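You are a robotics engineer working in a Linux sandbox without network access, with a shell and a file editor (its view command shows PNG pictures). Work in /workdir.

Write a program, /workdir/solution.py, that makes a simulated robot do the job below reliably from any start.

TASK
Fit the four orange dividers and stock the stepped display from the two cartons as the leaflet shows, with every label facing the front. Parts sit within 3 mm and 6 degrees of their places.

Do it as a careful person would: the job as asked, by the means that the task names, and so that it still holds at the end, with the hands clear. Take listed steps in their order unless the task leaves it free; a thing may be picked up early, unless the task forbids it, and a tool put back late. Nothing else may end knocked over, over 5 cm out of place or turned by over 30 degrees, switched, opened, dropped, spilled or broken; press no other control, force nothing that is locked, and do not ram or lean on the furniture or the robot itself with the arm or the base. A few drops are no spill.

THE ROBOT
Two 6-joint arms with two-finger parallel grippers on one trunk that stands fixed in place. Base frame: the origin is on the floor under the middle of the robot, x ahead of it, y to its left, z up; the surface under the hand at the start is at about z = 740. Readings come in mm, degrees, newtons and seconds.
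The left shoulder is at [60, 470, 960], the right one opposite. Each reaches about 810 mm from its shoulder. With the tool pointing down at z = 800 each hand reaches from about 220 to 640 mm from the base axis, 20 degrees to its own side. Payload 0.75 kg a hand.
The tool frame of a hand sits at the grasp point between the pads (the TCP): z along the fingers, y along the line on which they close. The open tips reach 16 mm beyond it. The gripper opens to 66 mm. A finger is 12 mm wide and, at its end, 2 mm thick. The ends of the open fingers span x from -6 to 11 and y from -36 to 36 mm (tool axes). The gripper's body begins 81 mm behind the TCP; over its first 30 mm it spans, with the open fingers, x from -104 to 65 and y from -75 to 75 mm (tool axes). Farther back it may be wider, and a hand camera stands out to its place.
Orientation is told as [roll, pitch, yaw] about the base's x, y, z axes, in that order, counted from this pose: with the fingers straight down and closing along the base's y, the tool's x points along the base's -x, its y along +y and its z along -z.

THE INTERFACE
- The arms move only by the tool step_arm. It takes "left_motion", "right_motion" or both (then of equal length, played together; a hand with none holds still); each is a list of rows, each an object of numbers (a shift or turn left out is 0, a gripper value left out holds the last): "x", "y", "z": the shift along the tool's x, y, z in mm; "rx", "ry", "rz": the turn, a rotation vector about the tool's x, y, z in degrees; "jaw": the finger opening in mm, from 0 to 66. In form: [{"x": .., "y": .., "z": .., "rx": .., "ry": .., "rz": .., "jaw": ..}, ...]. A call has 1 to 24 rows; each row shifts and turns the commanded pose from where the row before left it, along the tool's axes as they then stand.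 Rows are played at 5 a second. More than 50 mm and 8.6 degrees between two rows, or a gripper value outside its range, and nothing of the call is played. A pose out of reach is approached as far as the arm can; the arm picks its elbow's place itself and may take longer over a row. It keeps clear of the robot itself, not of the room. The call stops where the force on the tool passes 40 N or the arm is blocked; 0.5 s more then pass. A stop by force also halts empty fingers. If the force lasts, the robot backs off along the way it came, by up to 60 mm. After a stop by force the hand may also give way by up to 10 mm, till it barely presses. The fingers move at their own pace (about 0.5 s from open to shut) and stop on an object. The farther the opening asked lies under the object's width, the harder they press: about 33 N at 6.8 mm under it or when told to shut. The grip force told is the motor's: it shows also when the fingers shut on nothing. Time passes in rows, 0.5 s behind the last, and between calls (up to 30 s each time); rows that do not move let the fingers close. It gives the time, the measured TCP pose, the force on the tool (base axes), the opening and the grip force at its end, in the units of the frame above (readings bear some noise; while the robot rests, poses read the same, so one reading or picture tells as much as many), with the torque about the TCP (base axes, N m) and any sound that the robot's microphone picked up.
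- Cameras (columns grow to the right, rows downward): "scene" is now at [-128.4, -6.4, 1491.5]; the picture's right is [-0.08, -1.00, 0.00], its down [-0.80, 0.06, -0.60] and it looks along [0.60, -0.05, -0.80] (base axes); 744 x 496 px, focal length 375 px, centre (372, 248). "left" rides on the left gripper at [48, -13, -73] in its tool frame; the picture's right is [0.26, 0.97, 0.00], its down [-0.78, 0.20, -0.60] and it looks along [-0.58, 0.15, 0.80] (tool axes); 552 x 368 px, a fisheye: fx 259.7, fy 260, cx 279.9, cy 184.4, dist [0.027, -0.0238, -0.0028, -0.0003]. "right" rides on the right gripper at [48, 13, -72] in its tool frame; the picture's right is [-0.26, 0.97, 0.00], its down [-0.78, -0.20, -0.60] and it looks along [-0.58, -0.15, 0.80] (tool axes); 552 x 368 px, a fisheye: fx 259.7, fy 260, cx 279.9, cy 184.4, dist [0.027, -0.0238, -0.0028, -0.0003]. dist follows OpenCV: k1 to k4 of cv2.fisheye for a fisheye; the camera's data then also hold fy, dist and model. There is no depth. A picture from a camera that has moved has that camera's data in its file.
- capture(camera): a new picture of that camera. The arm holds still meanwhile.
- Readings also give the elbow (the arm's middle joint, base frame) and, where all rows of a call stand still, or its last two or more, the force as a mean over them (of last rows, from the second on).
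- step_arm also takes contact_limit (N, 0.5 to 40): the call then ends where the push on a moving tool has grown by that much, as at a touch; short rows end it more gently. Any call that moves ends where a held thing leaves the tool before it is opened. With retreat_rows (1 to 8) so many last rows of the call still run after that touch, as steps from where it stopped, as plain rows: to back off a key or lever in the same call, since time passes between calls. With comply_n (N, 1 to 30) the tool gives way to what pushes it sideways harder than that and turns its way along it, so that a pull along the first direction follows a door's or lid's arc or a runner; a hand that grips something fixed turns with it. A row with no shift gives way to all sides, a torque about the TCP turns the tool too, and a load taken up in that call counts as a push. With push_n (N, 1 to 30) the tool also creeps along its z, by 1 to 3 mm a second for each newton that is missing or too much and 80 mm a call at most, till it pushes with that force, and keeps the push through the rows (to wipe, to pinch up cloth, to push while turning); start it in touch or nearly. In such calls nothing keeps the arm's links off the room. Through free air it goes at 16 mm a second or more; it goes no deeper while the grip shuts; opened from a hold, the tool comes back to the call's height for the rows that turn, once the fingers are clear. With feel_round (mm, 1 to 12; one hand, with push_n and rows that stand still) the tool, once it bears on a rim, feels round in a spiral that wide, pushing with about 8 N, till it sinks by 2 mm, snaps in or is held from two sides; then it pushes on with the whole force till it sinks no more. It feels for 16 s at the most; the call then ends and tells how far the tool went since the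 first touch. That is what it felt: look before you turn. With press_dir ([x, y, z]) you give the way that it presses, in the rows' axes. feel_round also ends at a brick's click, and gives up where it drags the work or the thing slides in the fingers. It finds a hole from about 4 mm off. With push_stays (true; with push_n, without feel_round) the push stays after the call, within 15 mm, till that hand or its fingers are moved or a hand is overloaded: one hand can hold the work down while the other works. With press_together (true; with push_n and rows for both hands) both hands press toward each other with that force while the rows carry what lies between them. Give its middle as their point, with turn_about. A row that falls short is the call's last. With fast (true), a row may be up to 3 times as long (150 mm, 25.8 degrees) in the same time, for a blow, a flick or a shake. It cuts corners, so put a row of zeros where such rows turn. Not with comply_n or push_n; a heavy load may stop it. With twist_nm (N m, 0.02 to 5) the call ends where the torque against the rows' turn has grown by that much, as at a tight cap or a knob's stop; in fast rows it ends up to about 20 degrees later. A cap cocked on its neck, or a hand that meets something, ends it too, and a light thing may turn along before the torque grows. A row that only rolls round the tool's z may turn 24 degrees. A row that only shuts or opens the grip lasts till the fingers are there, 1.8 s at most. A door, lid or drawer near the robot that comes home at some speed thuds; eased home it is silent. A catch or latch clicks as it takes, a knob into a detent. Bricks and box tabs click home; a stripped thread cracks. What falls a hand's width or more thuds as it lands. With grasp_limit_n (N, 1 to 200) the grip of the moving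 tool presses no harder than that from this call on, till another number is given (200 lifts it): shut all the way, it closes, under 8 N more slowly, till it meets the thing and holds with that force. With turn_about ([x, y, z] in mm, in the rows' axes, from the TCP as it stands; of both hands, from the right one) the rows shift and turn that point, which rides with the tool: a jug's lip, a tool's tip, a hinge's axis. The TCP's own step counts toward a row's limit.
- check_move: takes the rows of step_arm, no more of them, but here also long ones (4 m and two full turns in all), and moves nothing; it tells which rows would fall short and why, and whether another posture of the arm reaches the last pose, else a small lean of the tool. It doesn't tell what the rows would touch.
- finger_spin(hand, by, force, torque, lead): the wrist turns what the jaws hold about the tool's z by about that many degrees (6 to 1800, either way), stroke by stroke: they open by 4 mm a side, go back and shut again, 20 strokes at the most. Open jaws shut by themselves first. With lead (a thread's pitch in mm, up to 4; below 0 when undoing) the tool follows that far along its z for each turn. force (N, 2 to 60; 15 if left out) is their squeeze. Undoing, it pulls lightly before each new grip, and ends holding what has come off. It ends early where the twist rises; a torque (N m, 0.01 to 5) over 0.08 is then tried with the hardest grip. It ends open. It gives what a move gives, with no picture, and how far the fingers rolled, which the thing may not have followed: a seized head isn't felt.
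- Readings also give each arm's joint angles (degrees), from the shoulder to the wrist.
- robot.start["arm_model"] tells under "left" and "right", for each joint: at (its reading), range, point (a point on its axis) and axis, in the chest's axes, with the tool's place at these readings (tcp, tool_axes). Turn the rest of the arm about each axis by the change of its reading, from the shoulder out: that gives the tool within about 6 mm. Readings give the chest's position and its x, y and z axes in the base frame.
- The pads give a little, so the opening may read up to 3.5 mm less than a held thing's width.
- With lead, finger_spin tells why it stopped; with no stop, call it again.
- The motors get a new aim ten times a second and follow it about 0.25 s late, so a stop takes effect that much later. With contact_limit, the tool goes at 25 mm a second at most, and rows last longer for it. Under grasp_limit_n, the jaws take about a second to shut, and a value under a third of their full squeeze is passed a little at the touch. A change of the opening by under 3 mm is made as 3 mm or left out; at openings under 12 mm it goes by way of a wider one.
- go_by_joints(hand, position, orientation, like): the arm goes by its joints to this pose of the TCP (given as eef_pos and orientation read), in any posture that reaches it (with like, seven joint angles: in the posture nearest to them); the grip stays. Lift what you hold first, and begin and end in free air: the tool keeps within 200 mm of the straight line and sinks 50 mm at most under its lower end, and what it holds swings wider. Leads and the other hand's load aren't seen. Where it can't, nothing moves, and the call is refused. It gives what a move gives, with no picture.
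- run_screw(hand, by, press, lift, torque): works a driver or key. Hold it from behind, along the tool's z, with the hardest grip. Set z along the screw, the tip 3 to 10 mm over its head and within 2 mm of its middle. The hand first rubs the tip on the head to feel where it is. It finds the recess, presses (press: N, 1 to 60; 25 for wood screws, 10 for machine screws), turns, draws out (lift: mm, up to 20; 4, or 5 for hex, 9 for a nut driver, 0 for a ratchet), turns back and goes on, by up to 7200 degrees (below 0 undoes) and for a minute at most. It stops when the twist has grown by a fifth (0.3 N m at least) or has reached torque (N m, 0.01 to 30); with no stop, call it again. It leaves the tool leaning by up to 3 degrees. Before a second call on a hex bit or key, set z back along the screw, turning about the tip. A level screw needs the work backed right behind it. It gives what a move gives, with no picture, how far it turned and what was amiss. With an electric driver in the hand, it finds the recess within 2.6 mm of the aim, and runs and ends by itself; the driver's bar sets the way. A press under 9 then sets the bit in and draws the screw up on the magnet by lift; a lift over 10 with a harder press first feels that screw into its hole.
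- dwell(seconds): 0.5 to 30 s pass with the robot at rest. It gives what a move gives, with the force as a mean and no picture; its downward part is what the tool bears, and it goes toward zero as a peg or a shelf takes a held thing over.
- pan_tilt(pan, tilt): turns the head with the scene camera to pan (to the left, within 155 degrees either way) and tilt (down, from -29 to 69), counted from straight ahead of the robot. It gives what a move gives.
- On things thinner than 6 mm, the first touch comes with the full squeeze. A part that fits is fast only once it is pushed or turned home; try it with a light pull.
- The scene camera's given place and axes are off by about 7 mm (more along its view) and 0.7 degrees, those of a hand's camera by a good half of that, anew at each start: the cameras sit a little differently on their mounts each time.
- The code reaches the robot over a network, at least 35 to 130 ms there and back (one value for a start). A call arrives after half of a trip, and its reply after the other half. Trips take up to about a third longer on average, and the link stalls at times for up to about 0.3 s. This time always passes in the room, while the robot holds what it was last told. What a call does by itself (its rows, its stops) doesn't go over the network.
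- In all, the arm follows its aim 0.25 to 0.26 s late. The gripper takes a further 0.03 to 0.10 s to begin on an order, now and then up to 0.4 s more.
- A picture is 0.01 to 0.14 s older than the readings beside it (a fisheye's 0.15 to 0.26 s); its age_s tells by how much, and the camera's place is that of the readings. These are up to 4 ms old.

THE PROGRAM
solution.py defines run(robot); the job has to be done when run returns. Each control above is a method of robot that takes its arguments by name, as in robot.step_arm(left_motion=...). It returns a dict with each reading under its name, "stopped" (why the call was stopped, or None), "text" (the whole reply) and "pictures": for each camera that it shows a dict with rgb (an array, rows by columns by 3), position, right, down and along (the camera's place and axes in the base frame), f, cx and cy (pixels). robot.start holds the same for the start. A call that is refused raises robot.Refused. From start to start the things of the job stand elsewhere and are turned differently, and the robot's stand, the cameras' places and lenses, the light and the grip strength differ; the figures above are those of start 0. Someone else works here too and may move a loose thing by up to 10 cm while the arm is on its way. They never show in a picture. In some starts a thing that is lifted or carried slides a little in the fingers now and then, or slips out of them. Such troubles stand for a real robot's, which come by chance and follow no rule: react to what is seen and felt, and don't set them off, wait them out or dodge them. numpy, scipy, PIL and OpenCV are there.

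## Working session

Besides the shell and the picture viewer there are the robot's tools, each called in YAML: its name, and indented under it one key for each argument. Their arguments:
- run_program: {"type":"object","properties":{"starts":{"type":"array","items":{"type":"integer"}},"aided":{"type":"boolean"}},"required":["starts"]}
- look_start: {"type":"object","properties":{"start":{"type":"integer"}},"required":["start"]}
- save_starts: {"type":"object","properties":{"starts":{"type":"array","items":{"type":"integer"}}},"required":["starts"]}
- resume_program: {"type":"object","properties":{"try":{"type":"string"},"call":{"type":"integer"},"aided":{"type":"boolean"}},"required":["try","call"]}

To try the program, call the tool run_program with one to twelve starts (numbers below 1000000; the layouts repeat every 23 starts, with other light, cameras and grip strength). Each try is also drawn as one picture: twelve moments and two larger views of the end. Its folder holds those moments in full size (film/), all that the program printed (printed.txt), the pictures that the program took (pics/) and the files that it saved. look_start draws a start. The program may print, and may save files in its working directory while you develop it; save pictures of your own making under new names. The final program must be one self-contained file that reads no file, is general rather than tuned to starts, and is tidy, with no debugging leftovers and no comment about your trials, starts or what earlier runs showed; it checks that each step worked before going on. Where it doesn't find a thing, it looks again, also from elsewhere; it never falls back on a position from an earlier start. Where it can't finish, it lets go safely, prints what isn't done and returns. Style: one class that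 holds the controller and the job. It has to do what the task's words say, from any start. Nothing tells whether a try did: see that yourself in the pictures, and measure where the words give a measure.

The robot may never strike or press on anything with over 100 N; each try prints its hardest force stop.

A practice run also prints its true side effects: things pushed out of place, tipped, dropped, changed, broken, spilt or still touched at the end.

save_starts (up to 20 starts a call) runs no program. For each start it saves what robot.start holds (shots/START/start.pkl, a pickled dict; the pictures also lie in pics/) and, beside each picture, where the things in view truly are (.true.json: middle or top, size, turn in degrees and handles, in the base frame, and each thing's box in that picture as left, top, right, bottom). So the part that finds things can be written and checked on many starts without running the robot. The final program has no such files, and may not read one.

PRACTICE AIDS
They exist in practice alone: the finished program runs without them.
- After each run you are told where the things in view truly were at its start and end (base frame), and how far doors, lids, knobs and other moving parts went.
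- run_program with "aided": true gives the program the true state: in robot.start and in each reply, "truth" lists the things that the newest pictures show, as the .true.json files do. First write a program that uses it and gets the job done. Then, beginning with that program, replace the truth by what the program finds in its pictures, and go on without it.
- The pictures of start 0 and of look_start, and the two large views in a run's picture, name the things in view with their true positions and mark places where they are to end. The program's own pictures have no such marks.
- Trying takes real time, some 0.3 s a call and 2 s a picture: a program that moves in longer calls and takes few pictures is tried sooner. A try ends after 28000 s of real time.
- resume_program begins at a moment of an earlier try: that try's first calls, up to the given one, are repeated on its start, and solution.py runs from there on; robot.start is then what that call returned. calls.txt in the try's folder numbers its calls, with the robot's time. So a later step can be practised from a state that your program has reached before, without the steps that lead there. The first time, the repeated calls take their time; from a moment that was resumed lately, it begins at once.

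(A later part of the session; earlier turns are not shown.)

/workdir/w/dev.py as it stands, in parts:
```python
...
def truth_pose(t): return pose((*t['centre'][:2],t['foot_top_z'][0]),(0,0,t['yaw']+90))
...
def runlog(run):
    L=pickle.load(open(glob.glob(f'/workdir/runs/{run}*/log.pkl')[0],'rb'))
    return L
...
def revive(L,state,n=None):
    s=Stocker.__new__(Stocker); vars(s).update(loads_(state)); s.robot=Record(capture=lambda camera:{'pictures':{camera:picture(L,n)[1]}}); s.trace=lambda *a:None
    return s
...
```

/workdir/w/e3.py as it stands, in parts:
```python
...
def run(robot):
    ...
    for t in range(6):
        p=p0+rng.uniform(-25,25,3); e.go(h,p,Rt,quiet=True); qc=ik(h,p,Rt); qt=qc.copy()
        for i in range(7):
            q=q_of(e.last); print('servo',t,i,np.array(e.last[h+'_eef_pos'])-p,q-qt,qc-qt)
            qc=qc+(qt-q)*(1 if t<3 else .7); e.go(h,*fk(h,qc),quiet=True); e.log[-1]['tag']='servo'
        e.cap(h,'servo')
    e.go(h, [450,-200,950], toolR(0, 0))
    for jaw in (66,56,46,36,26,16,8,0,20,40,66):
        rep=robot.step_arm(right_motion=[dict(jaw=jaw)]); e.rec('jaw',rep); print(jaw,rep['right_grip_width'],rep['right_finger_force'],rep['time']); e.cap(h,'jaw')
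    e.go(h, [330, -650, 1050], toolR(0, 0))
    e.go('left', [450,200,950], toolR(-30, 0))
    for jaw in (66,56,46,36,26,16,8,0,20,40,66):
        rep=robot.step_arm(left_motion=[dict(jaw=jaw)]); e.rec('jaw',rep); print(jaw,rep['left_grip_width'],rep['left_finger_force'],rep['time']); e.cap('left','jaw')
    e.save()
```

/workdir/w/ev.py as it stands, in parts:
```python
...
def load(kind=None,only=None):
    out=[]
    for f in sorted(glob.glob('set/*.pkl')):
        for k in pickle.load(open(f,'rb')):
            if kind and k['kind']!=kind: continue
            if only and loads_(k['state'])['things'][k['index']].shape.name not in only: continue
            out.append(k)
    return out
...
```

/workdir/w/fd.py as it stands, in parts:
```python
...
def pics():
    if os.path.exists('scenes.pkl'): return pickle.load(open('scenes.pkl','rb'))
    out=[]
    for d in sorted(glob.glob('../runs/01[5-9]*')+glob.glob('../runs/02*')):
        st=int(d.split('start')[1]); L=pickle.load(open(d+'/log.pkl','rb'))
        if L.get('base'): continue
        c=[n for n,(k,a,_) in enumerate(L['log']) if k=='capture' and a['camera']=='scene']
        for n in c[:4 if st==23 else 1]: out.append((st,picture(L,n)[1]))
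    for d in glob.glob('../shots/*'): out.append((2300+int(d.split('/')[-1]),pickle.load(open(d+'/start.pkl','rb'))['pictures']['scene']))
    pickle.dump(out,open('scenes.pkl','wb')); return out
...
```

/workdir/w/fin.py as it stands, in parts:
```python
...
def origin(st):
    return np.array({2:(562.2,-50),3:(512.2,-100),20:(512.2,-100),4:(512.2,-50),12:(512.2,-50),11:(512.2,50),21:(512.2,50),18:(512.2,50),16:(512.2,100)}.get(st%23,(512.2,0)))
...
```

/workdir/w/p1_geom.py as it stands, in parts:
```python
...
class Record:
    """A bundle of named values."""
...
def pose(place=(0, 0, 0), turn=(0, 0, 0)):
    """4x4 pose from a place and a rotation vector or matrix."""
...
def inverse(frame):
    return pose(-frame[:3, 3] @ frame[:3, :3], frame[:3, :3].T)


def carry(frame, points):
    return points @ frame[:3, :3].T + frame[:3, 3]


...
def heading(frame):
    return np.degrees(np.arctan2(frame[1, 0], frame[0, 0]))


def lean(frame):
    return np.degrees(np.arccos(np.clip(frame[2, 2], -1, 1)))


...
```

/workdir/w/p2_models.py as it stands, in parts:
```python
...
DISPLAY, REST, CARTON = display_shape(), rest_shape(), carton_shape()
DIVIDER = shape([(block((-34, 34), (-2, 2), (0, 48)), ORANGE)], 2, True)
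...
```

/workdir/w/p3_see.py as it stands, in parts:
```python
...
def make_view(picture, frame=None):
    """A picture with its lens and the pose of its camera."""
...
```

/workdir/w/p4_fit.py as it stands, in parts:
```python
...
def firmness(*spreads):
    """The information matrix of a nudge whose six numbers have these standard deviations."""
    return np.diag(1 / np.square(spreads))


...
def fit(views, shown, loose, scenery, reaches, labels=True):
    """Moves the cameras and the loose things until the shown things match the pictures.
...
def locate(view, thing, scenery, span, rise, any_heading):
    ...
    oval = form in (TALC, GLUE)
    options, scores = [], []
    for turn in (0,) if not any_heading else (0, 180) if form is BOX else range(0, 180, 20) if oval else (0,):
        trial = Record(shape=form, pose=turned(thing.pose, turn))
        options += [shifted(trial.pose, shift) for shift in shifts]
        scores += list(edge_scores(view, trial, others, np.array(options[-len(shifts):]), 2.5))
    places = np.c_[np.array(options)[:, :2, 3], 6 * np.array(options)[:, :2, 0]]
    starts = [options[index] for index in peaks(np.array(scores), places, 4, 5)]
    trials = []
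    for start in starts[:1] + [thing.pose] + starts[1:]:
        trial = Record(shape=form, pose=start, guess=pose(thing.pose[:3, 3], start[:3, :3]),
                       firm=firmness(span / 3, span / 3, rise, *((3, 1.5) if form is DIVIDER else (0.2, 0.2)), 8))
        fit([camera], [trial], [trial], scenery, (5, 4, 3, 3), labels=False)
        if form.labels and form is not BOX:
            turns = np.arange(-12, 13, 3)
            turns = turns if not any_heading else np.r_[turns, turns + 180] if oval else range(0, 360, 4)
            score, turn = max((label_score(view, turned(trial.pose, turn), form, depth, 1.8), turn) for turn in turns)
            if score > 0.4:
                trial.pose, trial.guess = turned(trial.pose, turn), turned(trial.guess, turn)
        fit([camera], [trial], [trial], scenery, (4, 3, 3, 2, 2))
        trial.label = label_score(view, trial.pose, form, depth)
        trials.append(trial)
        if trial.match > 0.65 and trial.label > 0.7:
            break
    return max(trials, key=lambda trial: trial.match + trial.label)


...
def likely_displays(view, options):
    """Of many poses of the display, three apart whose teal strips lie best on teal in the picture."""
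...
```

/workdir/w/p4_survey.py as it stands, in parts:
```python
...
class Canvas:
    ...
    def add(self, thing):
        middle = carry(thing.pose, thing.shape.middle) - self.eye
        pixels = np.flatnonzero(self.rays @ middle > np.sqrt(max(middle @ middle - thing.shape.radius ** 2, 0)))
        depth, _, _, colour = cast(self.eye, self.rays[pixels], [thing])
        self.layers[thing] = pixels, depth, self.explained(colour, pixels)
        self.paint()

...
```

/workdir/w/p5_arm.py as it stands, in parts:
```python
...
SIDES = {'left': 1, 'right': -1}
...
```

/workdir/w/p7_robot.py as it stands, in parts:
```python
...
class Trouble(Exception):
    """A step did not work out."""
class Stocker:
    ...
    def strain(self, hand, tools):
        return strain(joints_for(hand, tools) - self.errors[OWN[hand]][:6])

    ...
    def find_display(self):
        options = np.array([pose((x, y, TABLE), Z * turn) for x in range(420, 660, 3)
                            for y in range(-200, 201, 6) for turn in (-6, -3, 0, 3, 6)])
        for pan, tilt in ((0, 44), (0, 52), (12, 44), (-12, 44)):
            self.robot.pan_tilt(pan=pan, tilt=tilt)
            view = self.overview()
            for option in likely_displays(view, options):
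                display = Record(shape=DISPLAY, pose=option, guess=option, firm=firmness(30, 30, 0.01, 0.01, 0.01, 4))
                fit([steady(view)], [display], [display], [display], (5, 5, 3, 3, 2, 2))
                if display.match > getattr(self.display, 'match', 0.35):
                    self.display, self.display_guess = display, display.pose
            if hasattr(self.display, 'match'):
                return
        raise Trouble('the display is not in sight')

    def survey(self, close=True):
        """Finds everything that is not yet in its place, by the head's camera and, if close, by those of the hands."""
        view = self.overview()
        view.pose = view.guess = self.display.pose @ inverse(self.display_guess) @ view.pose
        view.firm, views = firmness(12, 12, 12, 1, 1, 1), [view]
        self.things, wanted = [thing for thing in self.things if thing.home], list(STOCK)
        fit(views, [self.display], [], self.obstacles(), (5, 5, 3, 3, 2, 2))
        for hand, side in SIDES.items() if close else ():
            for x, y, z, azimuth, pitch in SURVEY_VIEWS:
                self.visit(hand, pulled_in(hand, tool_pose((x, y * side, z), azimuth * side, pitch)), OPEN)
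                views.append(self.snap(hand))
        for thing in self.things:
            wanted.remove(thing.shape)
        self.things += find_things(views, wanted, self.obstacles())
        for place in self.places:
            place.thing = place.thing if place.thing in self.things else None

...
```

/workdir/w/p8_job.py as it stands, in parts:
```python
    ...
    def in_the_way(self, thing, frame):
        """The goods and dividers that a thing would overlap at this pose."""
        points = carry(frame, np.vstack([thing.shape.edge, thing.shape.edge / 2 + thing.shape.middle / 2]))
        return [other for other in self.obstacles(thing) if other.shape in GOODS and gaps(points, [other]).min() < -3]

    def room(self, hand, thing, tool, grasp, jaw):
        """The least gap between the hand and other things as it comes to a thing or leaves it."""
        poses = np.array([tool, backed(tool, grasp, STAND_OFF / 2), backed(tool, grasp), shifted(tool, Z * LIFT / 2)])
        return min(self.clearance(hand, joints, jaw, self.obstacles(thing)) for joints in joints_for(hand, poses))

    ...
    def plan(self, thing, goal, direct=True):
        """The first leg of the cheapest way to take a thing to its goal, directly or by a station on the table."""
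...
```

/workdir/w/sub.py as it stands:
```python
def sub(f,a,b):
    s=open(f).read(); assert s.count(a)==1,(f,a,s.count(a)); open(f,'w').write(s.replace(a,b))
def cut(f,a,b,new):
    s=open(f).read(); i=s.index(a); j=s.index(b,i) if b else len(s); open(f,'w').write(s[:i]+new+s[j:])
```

```bash
cd /workdir/w; export OMP_NUM_THREADS=1 OPENBLAS_NUM_THREADS=1
sed -i "s|st=int(d.split('start')\[1\]); L=pickle.load(open(d+'/log.pkl','rb'))|if not os.path.exists(d+'/log.pkl'): continue\n        st=int(d.split('start')[1]); L=pickle.load(open(d+'/log.pkl','rb'))|" fd.py; time python3 fd.py
```

```text
1 | [19. -7.] 0.31 | [19. 30.] 0.30 | [ 19. -38.] 0.32
12 | [-4.  5.] 0.63 | [-4. 29.] 0.56 | [-4. 60.] 0.51
16 | [ 5. 13.] 0.49 | [ 6. 50.] 0.41 | [  5. -17.] 0.44
19 | [-15.  -2.] 0.55 | [-15.  29.] 0.43 | [-15. -34.] 0.43
2 | [17.  4.] 0.33 | [18. 36.] 0.32 | [17. 71.] 0.29
22 | [-12.   9.] 0.53 | [-13.  40.] 0.42 | [-12. -17.] 0.40
3 | [-9. 14.] 0.73 | [-9. 46.] 0.49 | [ -8. -14.] 0.50
4 | [17.  4.] 0.41 | [18. 48.] 0.31 | [19. 79.] 0.30
7 | [-2. -4.] 0.68 | [-1. 19.] 0.51 | [-1. 48.] 0.46
9 | [-4.  1.] 0.69 | [-4. 39.] 0.53 | [ -4. -27.] 0.53
16 | [ 6. 12.] 0.49 | [ 7. 49.] 0.43 | [  6. -15.] 0.43
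22 | [-12.   9.] 0.53 | [-12. -12.] 0.43 | [-13.  56.] 0.41
3 | [-9. 15.] 0.72 | [-9. 43.] 0.54 | [-9. 72.] 0.51
7 | [-2. -4.] 0.68 | [-1. 18.] 0.51 | [-1. 48.] 0.46
16 | [ 6. 13.] 0.50 | [ 6. 51.] 0.41 | [  5. -18.] 0.42
22 | [-12.   9.] 0.53 | [-12. -12.] 0.42 | [-13.  56.] 0.41
3 | [-9. 14.] 0.71 | [-9. 41.] 0.52 | [-9. 73.] 0.50
7 | [-2. -5.] 0.67 | [-1. 19.] 0.50 | [ -2. -37.] 0.49
24 | [-2.  1.] 0.72 | [-3. 39.] 0.48 | [-2. 65.] 0.46
27 | [11.  0.] 0.46 | [12. 31.] 0.31 | [ 12. -31.] 0.32
32 | [-5. -2.] 0.47 | [-4. 37.] 0.43 | [ -5. -33.] 0.41
43 | [-9.  5.] 0.75 | [-9. 39.] 0.47 | [ -9. -26.] 0.48
23 | [ 2. -6.] 0.34 | [ 2. 16.] 0.29 | [ 1. 46.] 0.30
23 | [-4.  5.] 0.27 | [ -4. -11.] 0.25 | [-5. 46.] 0.24
23 | [4. 7.] 0.33 | [  4. -15.] 0.29 | [ 3. 35.] 0.30
23 | [-1. -1.] 0.32 | [ -1. -19.] 0.25 | [-1. 27.] 0.28
28 | [19.  0.] 0.43 | [20. 33.] 0.35 | [ 19. -32.] 0.36
30 | [-6. 18.] 0.51 | [-5. 55.] 0.43 | [-6. -4.] 0.45
34 | [-5.  9.] 0.75 | [-6. 39.] 0.50 | [ -5. -14.] 0.51
35 | [-9.  5.] 0.70 | [ -9. -16.] 0.61 | [-9. 44.] 0.54
37 | [20. 23.] 0.38 | [19. 55.] 0.32 | [21. -4.] 0.32
41 | [-7. -3.] 0.67 | [-7. 27.] 0.50 | [ -8. -35.] 0.48
44 | [17.  2.] 0.57 | [18. 29.] 0.46 | [18. 58.] 0.44
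2303 | [-8. 17.] 0.62 | [ -8. -11.] 0.43 | [ -7. -85.] 0.39
2323 | [-2.  7.] 0.32 | [ -2. -13.] 0.25 | [  -2. -118.] 0.21
2308 | [-6. 15.] 0.23 | [-7. -4.] 0.18 | [-6. 45.] 0.21
2305 | [-1. -8.] 0.56 | [ -1. -37.] 0.43 | [ -2. -89.] 0.44
2317 | [-0. -8.] 0.60 | [ -0. -34.] 0.46 | [  -0. -109.] 0.41
2346 | [-2. 10.] 0.52 | [ -2. -12.] 0.45 | [ -3. -95.] 0.43
2321 | [-1. 15.] 0.68 | [-1. -9.] 0.54 | [ -1. -40.] 0.50
2309 | [-3.  0.] 0.59 | [ -3. -20.] 0.48 | [ -3. -99.] 0.40
2302 | [20. -1.] 0.30 | [ 23. -98.] 0.21 | [ 21. -28.] 0.23
2311 | [18. -9.] 0.47 | [ 18. -35.] 0.39 | [  17. -111.] 0.38
2313 | [ 4. 10.] 0.62 | [ 4. -7.] 0.50 | [  4. -36.] 0.49
2306 | [-18.   5.] 0.43 | [-18. -94.] 0.32 | [-18.  27.] 0.39
2314 | [-2. -8.] 0.52 | [  -3. -108.] 0.37 | [ -3. -46.] 0.44
2319 | [-14.  -2.] 0.55 | [-14. -27.] 0.43 | [-14.  32.] 0.42
2324 | [-3.  1.] 0.62 | [ -3. -28.] 0.49 | [  -2. -105.] 0.45
2307 | [-3. -7.] 0.62 | [ -4. -39.] 0.45 | [  -5. -111.] 0.43
2300 | [20.  8.] 0.32 | [ 20. -12.] 0.31 | [  20. -100.] 0.29
2322 | [-13.   4.] 0.45 | [-13.  55.] 0.36 | [-13.  80.] 0.34
2320 | [12. 13.] 0.49 | [ 12. -12.] 0.40 | [ 13. -93.] 0.43
2310 | [-10.  -3.] 0.41 | [-10.  33.] 0.40 | [-10. -33.] 0.37
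2318 | [10. 15.] 0.61 | [  8. -98.] 0.40 | [ 10. -19.] 0.46
2315 | [-1. 14.] 0.62 | [-1. -6.] 0.51 | [ -2. -85.] 0.45
2312 | [-5.  4.] 0.51 | [ -5. -17.] 0.44 | [-5. 29.] 0.43
2316 | [7. 8.] 0.48 | [  6. -96.] 0.39 | [  7. -13.] 0.43
2304 | [20.  2.] 0.35 | [ 20. -85.] 0.25 | [ 20. -24.] 0.28
2301 | [ 23. -10.] 0.28 | [ 24. -39.] 0.30 | [ 24. -70.] 0.27
real	0m41.280s
user	0m35.807s
sys	0m5.954s
```

```bash
cd /workdir/w; export OMP_NUM_THREADS=1 OPENBLAS_NUM_THREADS=1
cat > fd2.py <<'E'
from fd import *
seen=set()
for st,p in pics():
    if st in seen and st!=23: continue
    seen.add(st)
    view=make_view(p); res=[]
    for option in list(likely_displays(view, options))+[pose((450,150,740))]:
        d = Record(shape=DISPLAY, pose=option, guess=option, firm=firmness(30, 30, 0.01, 0.01, 0.01, 4))
        view.pose,view.firm=view.guess,firmness(8,8,12,1,1,1)
        fit([view], [d], [d], [d], (5, 5, 5, 3, 3, 2, 2)); res.append('%s %.2f'%((d.pose[:2,3]-origin(st)).round(),d.match))
    print(st,*res,sep=' | ')
E
python3 fd2.py
```

```text
1 | [-8. -7.] 0.79 | [-7. 31.] 0.51 | [ -6. -39.] 0.52 | [-64. 150.] 0.08
12 | [-8.  8.] 0.76 | [-9. 32.] 0.60 | [-9. 62.] 0.55 | [-57. 202.] 0.16
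16 | [-6.  7.] 0.72 | [-3. 46.] 0.48 | [ -4. -19.] 0.52 | [-63.  47.] 0.21
19 | [-9. -2.] 0.72 | [-10.  29.] 0.50 | [-10. -34.] 0.52 | [-62. 148.] 0.23
2 | [-7.  9.] 0.73 | [-3. 40.] 0.51 | [-3. 71.] 0.47 | [-114.  198.] 0.28
22 | [-2.  7.] 0.72 | [-6. 37.] 0.48 | [ -4. -18.] 0.49 | [-63. 151.] 0.07
3 | [-7. 15.] 0.75 | [-8. 47.] 0.50 | [ -8. -13.] 0.51 | [-65. 248.] 0.12
4 | [-1.  7.] 0.70 | [ 1. 45.] 0.48 | [ 2. 76.] 0.45 | [-58. 202.] 0.12
7 | [ 0. -8.] 0.73 | [-0. 19.] 0.51 | [ 1. 47.] 0.47 | [-67. 149.] 0.14
9 | [-4.  2.] 0.77 | [-3. 39.] 0.54 | [ -3. -27.] 0.54 | [-54. 153.] 0.24
24 | [-4.  5.] 0.73 | [-5. 40.] 0.48 | [-3. 67.] 0.46 | [-54. 155.] 0.13
27 | [-3.  0.] 0.74 | [-3. 33.] 0.51 | [ -3. -32.] 0.51 | [-64. 198.] 0.11
32 | [-16.  -4.] 0.74 | [-13.  35.] 0.51 | [-15. -35.] 0.49 | [-63. 152.] 0.11
43 | [-6.  7.] 0.76 | [-4. 38.] 0.50 | [ -5. -23.] 0.50 | [-58. 251.] 0.16
23 | [18. -2.] 0.70 | [17. 15.] 0.57 | [17. 45.] 0.50 | [-68. 148.] 0.14
23 | [15.  3.] 0.71 | [ 16. -15.] 0.58 | [15. 47.] 0.52 | [-59. 152.] 0.17
23 | [19.  5.] 0.75 | [ 19. -14.] 0.58 | [19. 33.] 0.57 | [-67. 150.] 0.18
23 | [16. -0.] 0.78 | [ 16. -18.] 0.66 | [16. 28.] 0.59 | [-70. 150.] 0.17
28 | [ 5. -2.] 0.73 | [ 7. 32.] 0.48 | [  6. -31.] 0.49 | [-54. 157.] 0.09
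30 | [-15.  11.] 0.76 | [-16.  48.] 0.58 | [-16.  -6.] 0.64 | [-69. 147.] 0.19
34 | [-6. 10.] 0.76 | [-8. 39.] 0.50 | [ -7. -14.] 0.54 | [-56. 103.] 0.22
35 | [-4.  5.] 0.77 | [ -9. -15.] 0.61 | [-8. 44.] 0.56 | [-51. 199.] 0.16
37 | [-1. 19.] 0.73 | [ 2. 55.] 0.47 | [ 2. -3.] 0.50 | [-63. 151.] 0.10
41 | [-9. -6.] 0.73 | [-9. 26.] 0.50 | [ -9. -35.] 0.49 | [-62. 101.] 0.19
44 | [10.  2.] 0.74 | [11. 30.] 0.52 | [12. 57.] 0.48 | [-70.  99.] 0.09
2303 | [-6. 16.] 0.63 | [ -6. -11.] 0.43 | [ -6. -86.] 0.40 | [-63. 250.] 0.11
2323 | [17.  4.] 0.62 | [ 16. -12.] 0.50 | [  18. -123.] 0.42 | [-56. 154.] 0.16
2308 | [11.  7.] 0.53 | [11. -5.] 0.42 | [10. 42.] 0.36 | [-53. 152.] 0.10
2305 | [-4. -7.] 0.58 | [ -5. -38.] 0.44 | [ -5. -90.] 0.44 | [-60. 149.] 0.11
2317 | [-1. -4.] 0.61 | [ -1. -33.] 0.46 | [  -1. -110.] 0.42 | [-62. 151.] 0.15
2346 | [-7.  7.] 0.61 | [ -7. -15.] 0.48 | [ -7. -95.] 0.45 | [-56. 147.] 0.16
2321 | [-1. 12.] 0.71 | [  0. -11.] 0.55 | [  1. -39.] 0.51 | [-62.  99.] 0.16
2309 | [-6.  0.] 0.63 | [ -6. -21.] 0.51 | [  -5. -100.] 0.42 | [-56. 154.] 0.20
2302 | [-2.  7.] 0.52 | [  2. -97.] 0.33 | [  1. -25.] 0.35 | [-108.  199.] 0.13
2311 | [ 8. -8.] 0.62 | [  7. -37.] 0.48 | [  10. -112.] 0.41 | [-62. 101.] 0.19
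2313 | [5. 8.] 0.63 | [ 5. -8.] 0.51 | [  5. -38.] 0.49 | [-59. 148.] 0.16
2306 | [-7.  4.] 0.66 | [ -8. -94.] 0.44 | [-10.  27.] 0.45 | [-58. 150.] 0.18
2314 | [ 7. -9.] 0.69 | [   6. -106.] 0.45 | [  3. -45.] 0.48 | [-55. 152.] 0.12
2319 | [-10.  -1.] 0.58 | [-10. -27.] 0.46 | [-10.  31.] 0.44 | [-57. 157.] 0.17
2324 | [-6.  3.] 0.64 | [ -6. -27.] 0.50 | [  -7. -102.] 0.48 | [-61. 150.] 0.17
2307 | [-1. -8.] 0.67 | [ -1. -40.] 0.47 | [  -3. -112.] 0.44 | [-53. 152.] 0.17
2300 | [4. 8.] 0.53 | [  5. -11.] 0.45 | [  5. -98.] 0.42 | [-60. 153.] 0.11
2322 | [-5.  5.] 0.53 | [-5. 55.] 0.40 | [-6. 80.] 0.37 | [-64. 150.] 0.16
2320 | [ 4. 16.] 0.63 | [  4. -12.] 0.49 | [  5. -92.] 0.50 | [-58. 251.] 0.09
2310 | [-16.  -3.] 0.53 | [-17.  36.] 0.46 | [-17. -31.] 0.47 | [-53. 152.] 0.15
2318 | [ 8. 11.] 0.62 | [  4. -97.] 0.40 | [  7. -18.] 0.46 | [-63.  97.] 0.08
2315 | [ 2. 10.] 0.69 | [ 1. -9.] 0.54 | [  1. -85.] 0.50 | [-54. 150.] 0.18
2312 | [-8.  6.] 0.59 | [ -8. -16.] 0.47 | [-8. 32.] 0.44 | [-64. 199.] 0.09
2316 | [-5.  6.] 0.67 | [ -2. -96.] 0.45 | [ -2. -15.] 0.50 | [-68.  46.] 0.10
2304 | [2. 7.] 0.60 | [  3. -83.] 0.38 | [  4. -23.] 0.44 | [-60. 204.] 0.12
2301 | [-3. -7.] 0.70 | [  1. -40.] 0.47 | [ -1. -65.] 0.46 | [-60. 151.] 0.13
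```

```bash
cd /workdir/w; export OMP_NUM_THREADS=1 OPENBLAS_NUM_THREADS=1
mkdir -p bak22; cp p[1-8]_*.py bak22/
cat > ed.py <<'E'
from sub import *
cut('p7_robot.py','            for option in likely_displays(view, options):\n                display = Record(shape=DISPLAY, pose=option','    def survey(self',
'''            trials = []
            for option in likely_displays(view, options):
                display = Record(shape=DISPLAY, pose=option, guess=option, firm=firmness(30, 30, 0.01, 0.01, 0.01, 4))
                view.pose, view.firm = view.guess, firmness(8, 8, 12, 1, 1, 1)
                fit([view], [display], [display], [display], (5, 5, 5, 3, 3, 2, 2))
                trials.append((display, view.pose))
            display, camera = max(trials, key=lambda trial: trial[0].match)
            if display.match > 0.5:
                self.display, self.display_guess, self.head = display, display.pose, inverse(display.pose) @ camera
                return
        raise Trouble('the display is not in sight')

''')
sub('p7_robot.py','view.pose = view.guess = self.display.pose @ inverse(self.display_guess) @ view.pose\n        view.firm, views = firmness(12, 12, 12, 1, 1, 1), [view]',
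'view.pose = view.guess = self.display.pose @ self.head\n        view.firm, views = firmness(4, 4, 4, 0.4, 0.4, 0.4), [view]')
E
cat sub.py; python3 ed.py; grep -n "def find_display" -A 24 p7_robot.py
grep -n "#13[0-9]\|#12[0-9]\|#14[0-9]\|Looking" -A1 ../runs/022_start41/trace.txt | cut -c1-190 | head -40
```

```text
def sub(f,a,b):
    s=open(f).read(); assert s.count(a)==1,(f,a,s.count(a)); open(f,'w').write(s.replace(a,b))
def cut(f,a,b,new):
    s=open(f).read(); i=s.index(a); j=s.index(b,i) if b else len(s); open(f,'w').write(s[:i]+new+s[j:])
259:    def find_display(self):
260-        options = np.array([pose((x, y, TABLE), Z * turn) for x in range(420, 660, 3)
261-                            for y in range(-200, 201, 6) for turn in (-6, -3, 0, 3, 6)])
262-        for pan, tilt in ((0, 44), (0, 52), (12, 44), (-12, 44)):
263-            self.robot.pan_tilt(pan=pan, tilt=tilt)
264-            view = self.overview()
265-            trials = []
266-            for option in likely_displays(view, options):
267-                display = Record(shape=DISPLAY, pose=option, guess=option, firm=firmness(30, 30, 0.01, 0.01, 0.01, 4))
268-                view.pose, view.firm = view.guess, firmness(8, 8, 12, 1, 1, 1)
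269-                fit([view], [display], [display], [display], (5, 5, 5, 3, 3, 2, 2))
270-                trials.append((display, view.pose))
271-            display, camera = max(trials, key=lambda trial: trial[0].match)
272-            if display.match > 0.5:
273-                self.display, self.display_guess, self.head = display, display.pose, inverse(display.pose) @ camera
274-                return
275-        raise Trouble('the display is not in sight')
276-
277-    def survey(self, close=True):
278-        """Finds everything that is not yet in its place, by the head's camera and, if close, by those of the hands."""
279-        view = self.overview()
280-        view.pose = view.guess = self.display.pose @ self.head
281-        view.firm, views = firmness(4, 4, 4, 0.4, 0.4, 0.4), [view]
282-        self.things, wanted = [thing for thing in self.things if thing.home], list(STOCK)
283-        fit(views, [self.display], [], self.obstacles(), (5, 5, 3, 3, 2, 2))
29:   #120 held jaw 2.9 m 0.49 l 0.00 moved [ 0.1 -0.  -0.  -0.1 -0.   0.1] lean 0.1 true-est [-2.5 -2.   1.8] yaw 0.2 tilt 1 z0 815
30-     hop [-0.4 -0.1 -9.8] [-0.1  0.2  0.2]
--
36:   #128 held jaw 2.9 m 0.54 l 0.00 moved [ 0.2  0.2 -0.2 -0.1  0.1  0.1] lean 0.2 true-est [-2.2 -1.6  1.2] yaw -0.2 tilt 1 z0 786
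37:   #133 look divider True m 0.42 l 0.00 true-est [-1.5 -4.  -7.5] yaw -0.3 tilt 0 z0 786 OFF [ 0.2 -0.  -0.2 -0.5]
38:   #136 look divider True m 0.75 l 0.00 true-est [-2.9 -2.2  2.7] yaw 0.2 tilt 0 z0 748 
39:   #139 look divider True m 0.78 l 0.00 true-est [-2.2 -2.5  3. ] yaw -0.1 tilt 0 z0 748 
40:Looking again: the divider cannot be brought to its place.
41:#142 survey box 7 box 3 talc 3 talc 1 gel 4 can 3 can 3 toot 3 toot 5 tub 3 tub 4 glue 3 box [408.  56. 740.] divi 2 divi 2
42-   #158 look divider True m 0.63 l 0.00 true-est [-2.6 -3.1  2.2] yaw -0.7 tilt 0 z0 748 
```

```bash
cd /workdir/w; grep -n "left the\|stopped\|Looking" ../runs/022_start28/trace.txt ../runs/022_start37/trace.txt | cut -c1-260; python3 - <<'E'
from dev import *
for r in ('022_start28','022_start37'):
    L=runlog(r)
    for n,(k,a,rep) in enumerate(L['log']):
        if rep.get('stopped'): print(r,n,repr(rep['stopped']),[ (L['log'][m][2].get('left_grip_width'),L['log'][m][2].get('right_grip_width')) for m in (n,n+1,n+2)], rep['left_finger_force'],rep['right_finger_force'])
E
```

```text
../runs/022_start28/trace.txt:66:Looking again: the can is not where it was.
../runs/022_start28/trace.txt:268:Looking again: the right arm stopped: stopped in row 6 (right hand): the held thing left the tool; the commanded pose is now the measured one.
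../runs/022_start28/trace.txt:336:Looking again: the right arm stopped: stopped in row 6 (right hand): the held thing left the tool; the commanded pose is now the measured one.
../runs/022_start37/trace.txt:82:Looking again: the right arm stopped: stopped in row 6 (right hand): the held thing left the tool; the commanded pose is now the measured one.
../runs/022_start37/trace.txt:227:Looking again: the right arm stopped: stopped in row 5 (right hand): the held thing left the tool; the commanded pose is now the measured one.
022_start28 563 'stopped in row 6 (right hand): the held thing left the tool; the commanded pose is now the measured one' [(66.0, 49.6), (66.0, 17.7), (66.0, 0.0)] 0.0 0.1
022_start28 574 'stopped in row 8 (right hand): the force on the tool passed its limit at 40 N (the readings are from after the stop); the commanded pose is now the measured one' [(66.0, 0.0), (66.0, 30.1), (66.0, 30.1)] 0.0 20.1
022_start28 648 'stopped in row 6 (right hand): the held thing left the tool; the commanded pose is now the measured one' [(66.0, 0.0), (66.0, 30.1), (66.0, 30.1)] 0.1 20.3
022_start37 210 'stopped in row 6 (right hand): the held thing left the tool; the commanded pose is now the measured one' [(65.7, 17.8), (65.7, 30.0), (65.7, 30.0)] 0.1 0.1
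022_start37 467 'stopped in row 5 (right hand): the held thing left the tool; the commanded pose is now the measured one' [(66.0, 0.0), (66.0, 30.0), (66.0, 30.0)] 0.1 24.9
```

```bash
cd /workdir/w; export OMP_NUM_THREADS=1 OPENBLAS_NUM_THREADS=1; sed -n 1,60p ../runs/022_start41/trace.txt | grep -v "hop\|reach\|held" | cut -c1-170; python3 - <<'E'
from dev import *
L=runlog('022_start41'); print(sorted(L['states'])[:12])
s=revive(L,L['states'][139]) if 139 in L['states'] else None
for n in (133,139,155):
  if n in L['states']:
    s=revive(L,L['states'][n]); print(n, s.display.pose[:3,3], s.errors[4:10], s.errors[19:25])
    for t in s.things:
        if t.shape in (DIVIDER,REST): print('  ',t.pose[:3,3],round(heading(t.pose),1),round(lean(t.pose),1),t.known,t.home,[i for i,p in enumerate(s.places) if p.thing is t])
E
```

```text
#4 survey box 812 box 6 talc 5 talc 5 gel 15 can 19 can 17 toot 2 toot 1 tub 15 tub 15 glue 16 box [386.  36. 740.] divi 4 divi 2 divi 3 divi 4
#57 survey box 2 box 2 talc 3 talc 1 gel 4 can 3 can 4 toot 2 toot 4 tub 3 tub 4 glue 4 box [403.  46. 740.] divi 3 divi 3 divi 2 divi 2
   #73 look divider True m 0.76 l 0.00 true-est [-2.5 -2.5  2.7] yaw 0.4 tilt 0 z0 748 
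#73 leg divider right pitch 45 az 0 [-9.9  0.  41.9] to [652. -76. 785.] True 1.7 t 264
   #77 look divider True m 0.64 l 0.00 true-est [-2.  -0.7  2.2] yaw 0.5 tilt 0 z0 748 
     seat [-1.9 -1.6 -9.4]
     seat [-1.7 -0.9 -8.9]
     seat [-1.1  0.8  0.1]
   #103 look divider True m 0.43 l 0.00 true-est [-1.6  2.  -7.5] yaw 0.2 tilt 0 z0 786 OFF [ 0.2 -0.  -0.6  0.6]
   #105 look divider True m 0.45 l 0.00 true-est [-1.9  0.4  0.6] yaw 3.6 tilt 0 z0 748 
#105 leg divider left pitch 45 az 0 [-9.9  0.  41.9] to [652.  83. 785.] True 2.2 t 321
   #109 look divider True m 0.70 l 0.00 true-est [-2.6  0.3  0.7] yaw 0.3 tilt 0 z0 748 
     seat [-0.3  0.8 -8.7]
     seat [-1.1  1.  -8.8]
     seat [-0.7 -0.5  0.3]
   #133 look divider True m 0.42 l 0.00 true-est [-1.5 -4.  -7.5] yaw -0.3 tilt 0 z0 786 OFF [ 0.2 -0.  -0.2 -0.5]
   #136 look divider True m 0.75 l 0.00 true-est [-2.9 -2.2  2.7] yaw 0.2 tilt 0 z0 748 
   #139 look divider True m 0.78 l 0.00 true-est [-2.2 -2.5  3. ] yaw -0.1 tilt 0 z0 748 
Looking again: the divider cannot be brought to its place.
#142 survey box 7 box 3 talc 3 talc 1 gel 4 can 3 can 3 toot 3 toot 5 tub 3 tub 4 glue 3 box [408.  56. 740.] divi 2 divi 2
   #158 look divider True m 0.63 l 0.00 true-est [-2.6 -3.1  2.2] yaw -0.7 tilt 0 z0 748 
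#158 leg divider right pitch 24 az 0 [-5.69  0.   44.79] to [564. -76. 751.] True 1.6 t 439
   #161 look divider True m 0.70 l 0.00 true-est [-2.6 -1.   1.7] yaw -0.2 tilt 0 z0 748 
     seat [-0.6 -0.3 -1.1]
   #181 look divider True m 0.48 l 0.00 true-est [-1.5  2.3 -7.3] yaw 1.2 tilt 0 z0 752 OFF [ 0.4  0.2 -0.9  0.1]
   #184 look divider True m 0.86 l 0.00 true-est [-2.6 -2.9  2.2] yaw -0.5 tilt 0 z0 748 
#184 leg divider left pitch 24 az 0 [-5.69  0.   44.79] to [564.  83. 751.] True 0.8 t 486
   #189 look divider True m 0.56 l 0.00 true-est [-2.9 -0.8  2. ] yaw -0.2 tilt 0 z0 748 
[4, 57, 71, 73, 84, 103, 105, 115, 133, 142, 156, 158]
133 [515.1   51.14 739.93] [ 0.41  0.21  0.12 -0.32 -0.39  2.75] [-0.5   0.66 -0.5   0.99  0.02  7.09]
   [402.95  46.1  739.93] -20.9 0.0 False False []
   [432.43 123.07 746.93] -21.1 0.0 False False []
   [652.1   82.81 784.77] -0.4 0.3 True True [1]
   [395.4   32.1  746.93] -24.2 0.0 False False []
   [652.24 -75.66 784.33] 0.7 0.6 True True [0]
```

```bash
cd /workdir/w; export OMP_NUM_THREADS=1 OPENBLAS_NUM_THREADS=1; python3 - <<'E'
from dev import *
L=runlog('022_start41')
k=[k for k in L['looks'] if k['n']==139][0]
s=revive(L,k['state']); s.things[k['index']].pose=k['after']
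place=s.places[2]; t=place.thing; print(t.pose[:3,3],heading(t.pose),lean(t.pose),t.known, k['after'][:3,3],heading(k['after']))
goal=s.display.pose@place.pose; print(goal[:3,3], s.in_the_way(t,goal), s.plan(t,goal))
for hand in SIDES:
  for g in DIVIDER.grasps[:7]:
    print(hand,[round(float(s.strain(hand,f@g.tool)),1) for f in (t.pose,goal)],[round(float(s.room(hand,t,f@g.tool,g,15)),1) for f in (t.pose,goal)])
E
```

```text
[397.89  34.52 745.32] -22.15324132168518 1.5227223320936472 True [434.24 127.65 745.01] -21.93107526578133
[563.99 -75.72 750.93] [] None
left [0.0, inf] [9.8, 20.4]
left [0.0, inf] [8.7, 14.1]
left [0.1, inf] [7.8, 10.6]
left [0.3, inf] [7.2, 12.3]
left [0.5, inf] [6.8, 13.8]
left [0.8, inf] [6.7, 15.2]
left [1.2, inf] [6.7, 15.0]
right [inf, inf] [9.0, 12.7]
right [inf, inf] [8.7, 14.0]
right [inf, 0.1] [7.8, 13.1]
right [inf, 0.1] [7.2, 12.5]
right [inf, 0.1] [6.8, 12.1]
right [inf, 0.2] [6.7, 12.0]
right [inf, 0.3] [6.7, 12.0]
```

```bash
cd /workdir/w; export OMP_NUM_THREADS=1 OPENBLAS_NUM_THREADS=1; cat dry.py | head -30; python3 - <<'E'
from dev import *
for n in range(23):
    f=glob.glob(f'../shots/{n}/pics/*scene.true.json')+glob.glob(f'../shots/{n}/*scene*.true.json')
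    tr=json.load(open(f[0])); tr=tr if isinstance(tr,list) else tr.get('things')
    d=[t for t in tr if t['name']=='shelf divider']; r=[t for t in tr if t['name']=='divider rest']
    P=truth_pose(d[0]); print(n,[carry(inverse(P),np.array(t['centre']))[:2].round().tolist() for t in d],carry(inverse(P),np.array(r[0]['centre']))[:2].round() if r else None, r[0]['centre'] if r else None, round(heading(P)))
E
```

```text
from dev import *
LAY=pickle.load(open('lay.pkl','rb'))
PACK={'left':[(TALC,80,45,35),(TALC,80,-50,-50),(BOX,-10,0,0),(BOX,-85,0,0)],'right':[(CAN,85,45,60),(CAN,85,-45,-45),(GEL,0,-45,70),(TUB,0,45,-65),(TUB,-85,-45,40),(GLUE,-85,45,-55)]}
def world(n):
    st=pickle.load(open(f'../shots/{n}/start.pkl','rb')); s=Stocker(Fake(st)); s.display.pose=pose((*LAY[n][0][:2,3],740)); tr={}
    for f in glob.glob(f'../shots/{n}/pics/*.true.json'):
        for t in json.load(open(f))['things']: tr[t['name'],tuple(t['centre'])]=t
    s.things=things_of(tr.values())
    for t in s.things:
        t.known=True; t.home=False
        if t.shape is DIVIDER and t.pose[0,0]<0: t.pose=turned(t.pose,180)
    try: s.things=with_cartons(s.things)
    except IndexError: pass
    return s
if __name__=='__main__':
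  for n in eval(sys.argv[1]):
    s=world(n); s.list_places(); out=[]; t0=time.time()
    for p in s.places:
        s.choose(p); t=p.thing
        for k in range(5):
            try: leg=s.plan(t,s.display.pose@p.pose) or s.make_room(t,s.display.pose@p.pose)
            except Trouble as e: out.append(p.shape.name[:3].upper()+'-FAIL'); break
            g=leg.grasp.tool; T=leg.target@g
            out.append('%s:%s%d/%d%s(%.1f)'%(leg.thing.shape.name[:3],leg.hand[0],np.degrees(np.arccos(-g[2,2])).round(),g[2,3] if t.shape is not DIVIDER else g[0,3],'' if leg.last else '>',leg.cost)); leg.thing.pose=leg.target
            if leg.last: t.home=True; break
    print(n,s.display.pose[:2,3].round(),len(s.things),' '.join(out),'%.0fs'%(time.time()-t0),flush=True)
0 [[0.0, 0.0], [-0.0, -50.0], [-0.0, -100.0], [-0.0, -150.0]] [ -0. -75.] [407.0, -40.0, 752.0] 7
1 [[0.0, 0.0], [-0.0, -50.0], [0.0, -100.0], [0.0, -150.0]] [ -1. -76.] [431.0, 53.0, 752.0] 8
2 [[0.0, 0.0], [-0.0, -50.0], [0.0, -100.0], [0.0, -150.0]] [  0. -75.] [460.0, 13.0, 752.0] 21
3 [[0.0, 0.0], [-0.0, -50.0], [0.0, -101.0], [1.0, -150.0]] [  0. -75.] [405.0, -173.0, 752.0] 13
4 [[0.0, 0.0], [-0.0, -50.0], [-1.0, -100.0], [-1.0, -149.0]] [ -0. -74.] [430.0, -142.0, 752.0] -10
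5 [[0.0, -0.0], [0.0, -50.0], [0.0, -100.0], [0.0, -150.0]] [  0. -74.] [413.0, -56.0, 752.0] -20
6 [[0.0, -0.0], [-0.0, -51.0], [-0.0, -100.0], [0.0, -150.0]] [  0. -76.] [403.0, 3.0, 752.0] -18
7 [[0.0, 0.0], [0.0, -50.0], [1.0, -100.0], [-0.0, -150.0]] [  0. -75.] [439.0, -41.0, 752.0] 2
8 [[0.0, 0.0], [0.0, -49.0], [-0.0, -100.0], [-1.0, -150.0]] [  0. -75.] [405.0, -74.0, 752.0] -18
9 [[0.0, 0.0], [0.0, -50.0], [-0.0, -101.0], [-0.0, -150.0]] [ -0. -75.] [442.0, -29.0, 752.0] -6
10 [[0.0, 0.0], [0.0, -50.0], [-0.0, -100.0], [0.0, -150.0]] [  1. -76.] [435.0, 6.0, 752.0] -12
11 [[0.0, 0.0], [1.0, -50.0], [0.0, -101.0], [1.0, -150.0]] [  0. -75.] [437.0, -83.0, 752.0] 6
12 [[0.0, 0.0], [0.0, -50.0], [0.0, -101.0], [1.0, -150.0]] [ -0. -75.] [398.0, -103.0, 752.0] -21
13 [[0.0, 0.0], [0.0, -50.0], [0.0, -100.0], [-1.0, -150.0]] [ -0. -75.] [413.0, 87.0, 752.0] 1
14 [[0.0, 0.0], [0.0, -49.0], [1.0, -100.0], [0.0, -150.0]] [  0. -75.] [404.0, 69.0, 752.0] -18
15 [[0.0, 0.0], [-1.0, -50.0], [-0.0, -101.0], [-1.0, -151.0]] [ -1. -75.] [416.0, -19.0, 752.0] -19
16 [[0.0, -0.0], [-0.0, -50.0], [1.0, -100.0], [0.0, -150.0]] [  1. -75.] [401.0, 62.0, 752.0] 29
17 [[0.0, 0.0], [-1.0, -51.0], [-0.0, -100.0], [-0.0, -150.0]] [ -0. -75.] [413.0, 36.0, 752.0] 10
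18 [[0.0, 0.0], [-0.0, -49.0], [-0.0, -100.0], [-1.0, -149.0]] [ -0. -75.] [403.0, 54.0, 752.0] -21
19 [[0.0, 0.0], [0.0, -50.0], [-0.0, -100.0], [-0.0, -150.0]] [ -1. -75.] [393.0, -14.0, 752.0] 2
20 [[-0.0, 0.0], [-0.0, -50.0], [-1.0, -100.0], [0.0, -150.0]] [ -1. -75.] [410.0, -110.0, 752.0] 29
21 [[0.0, -0.0], [0.0, -50.0], [0.0, -100.0], [0.0, -150.0]] [  1. -75.] [452.0, -48.0, 752.0] 1
22 [[0.0, 0.0], [0.0, -50.0], [1.0, -100.0], [1.0, -150.0]] [  1. -75.] [434.0, 61.0, 752.0] 0
```

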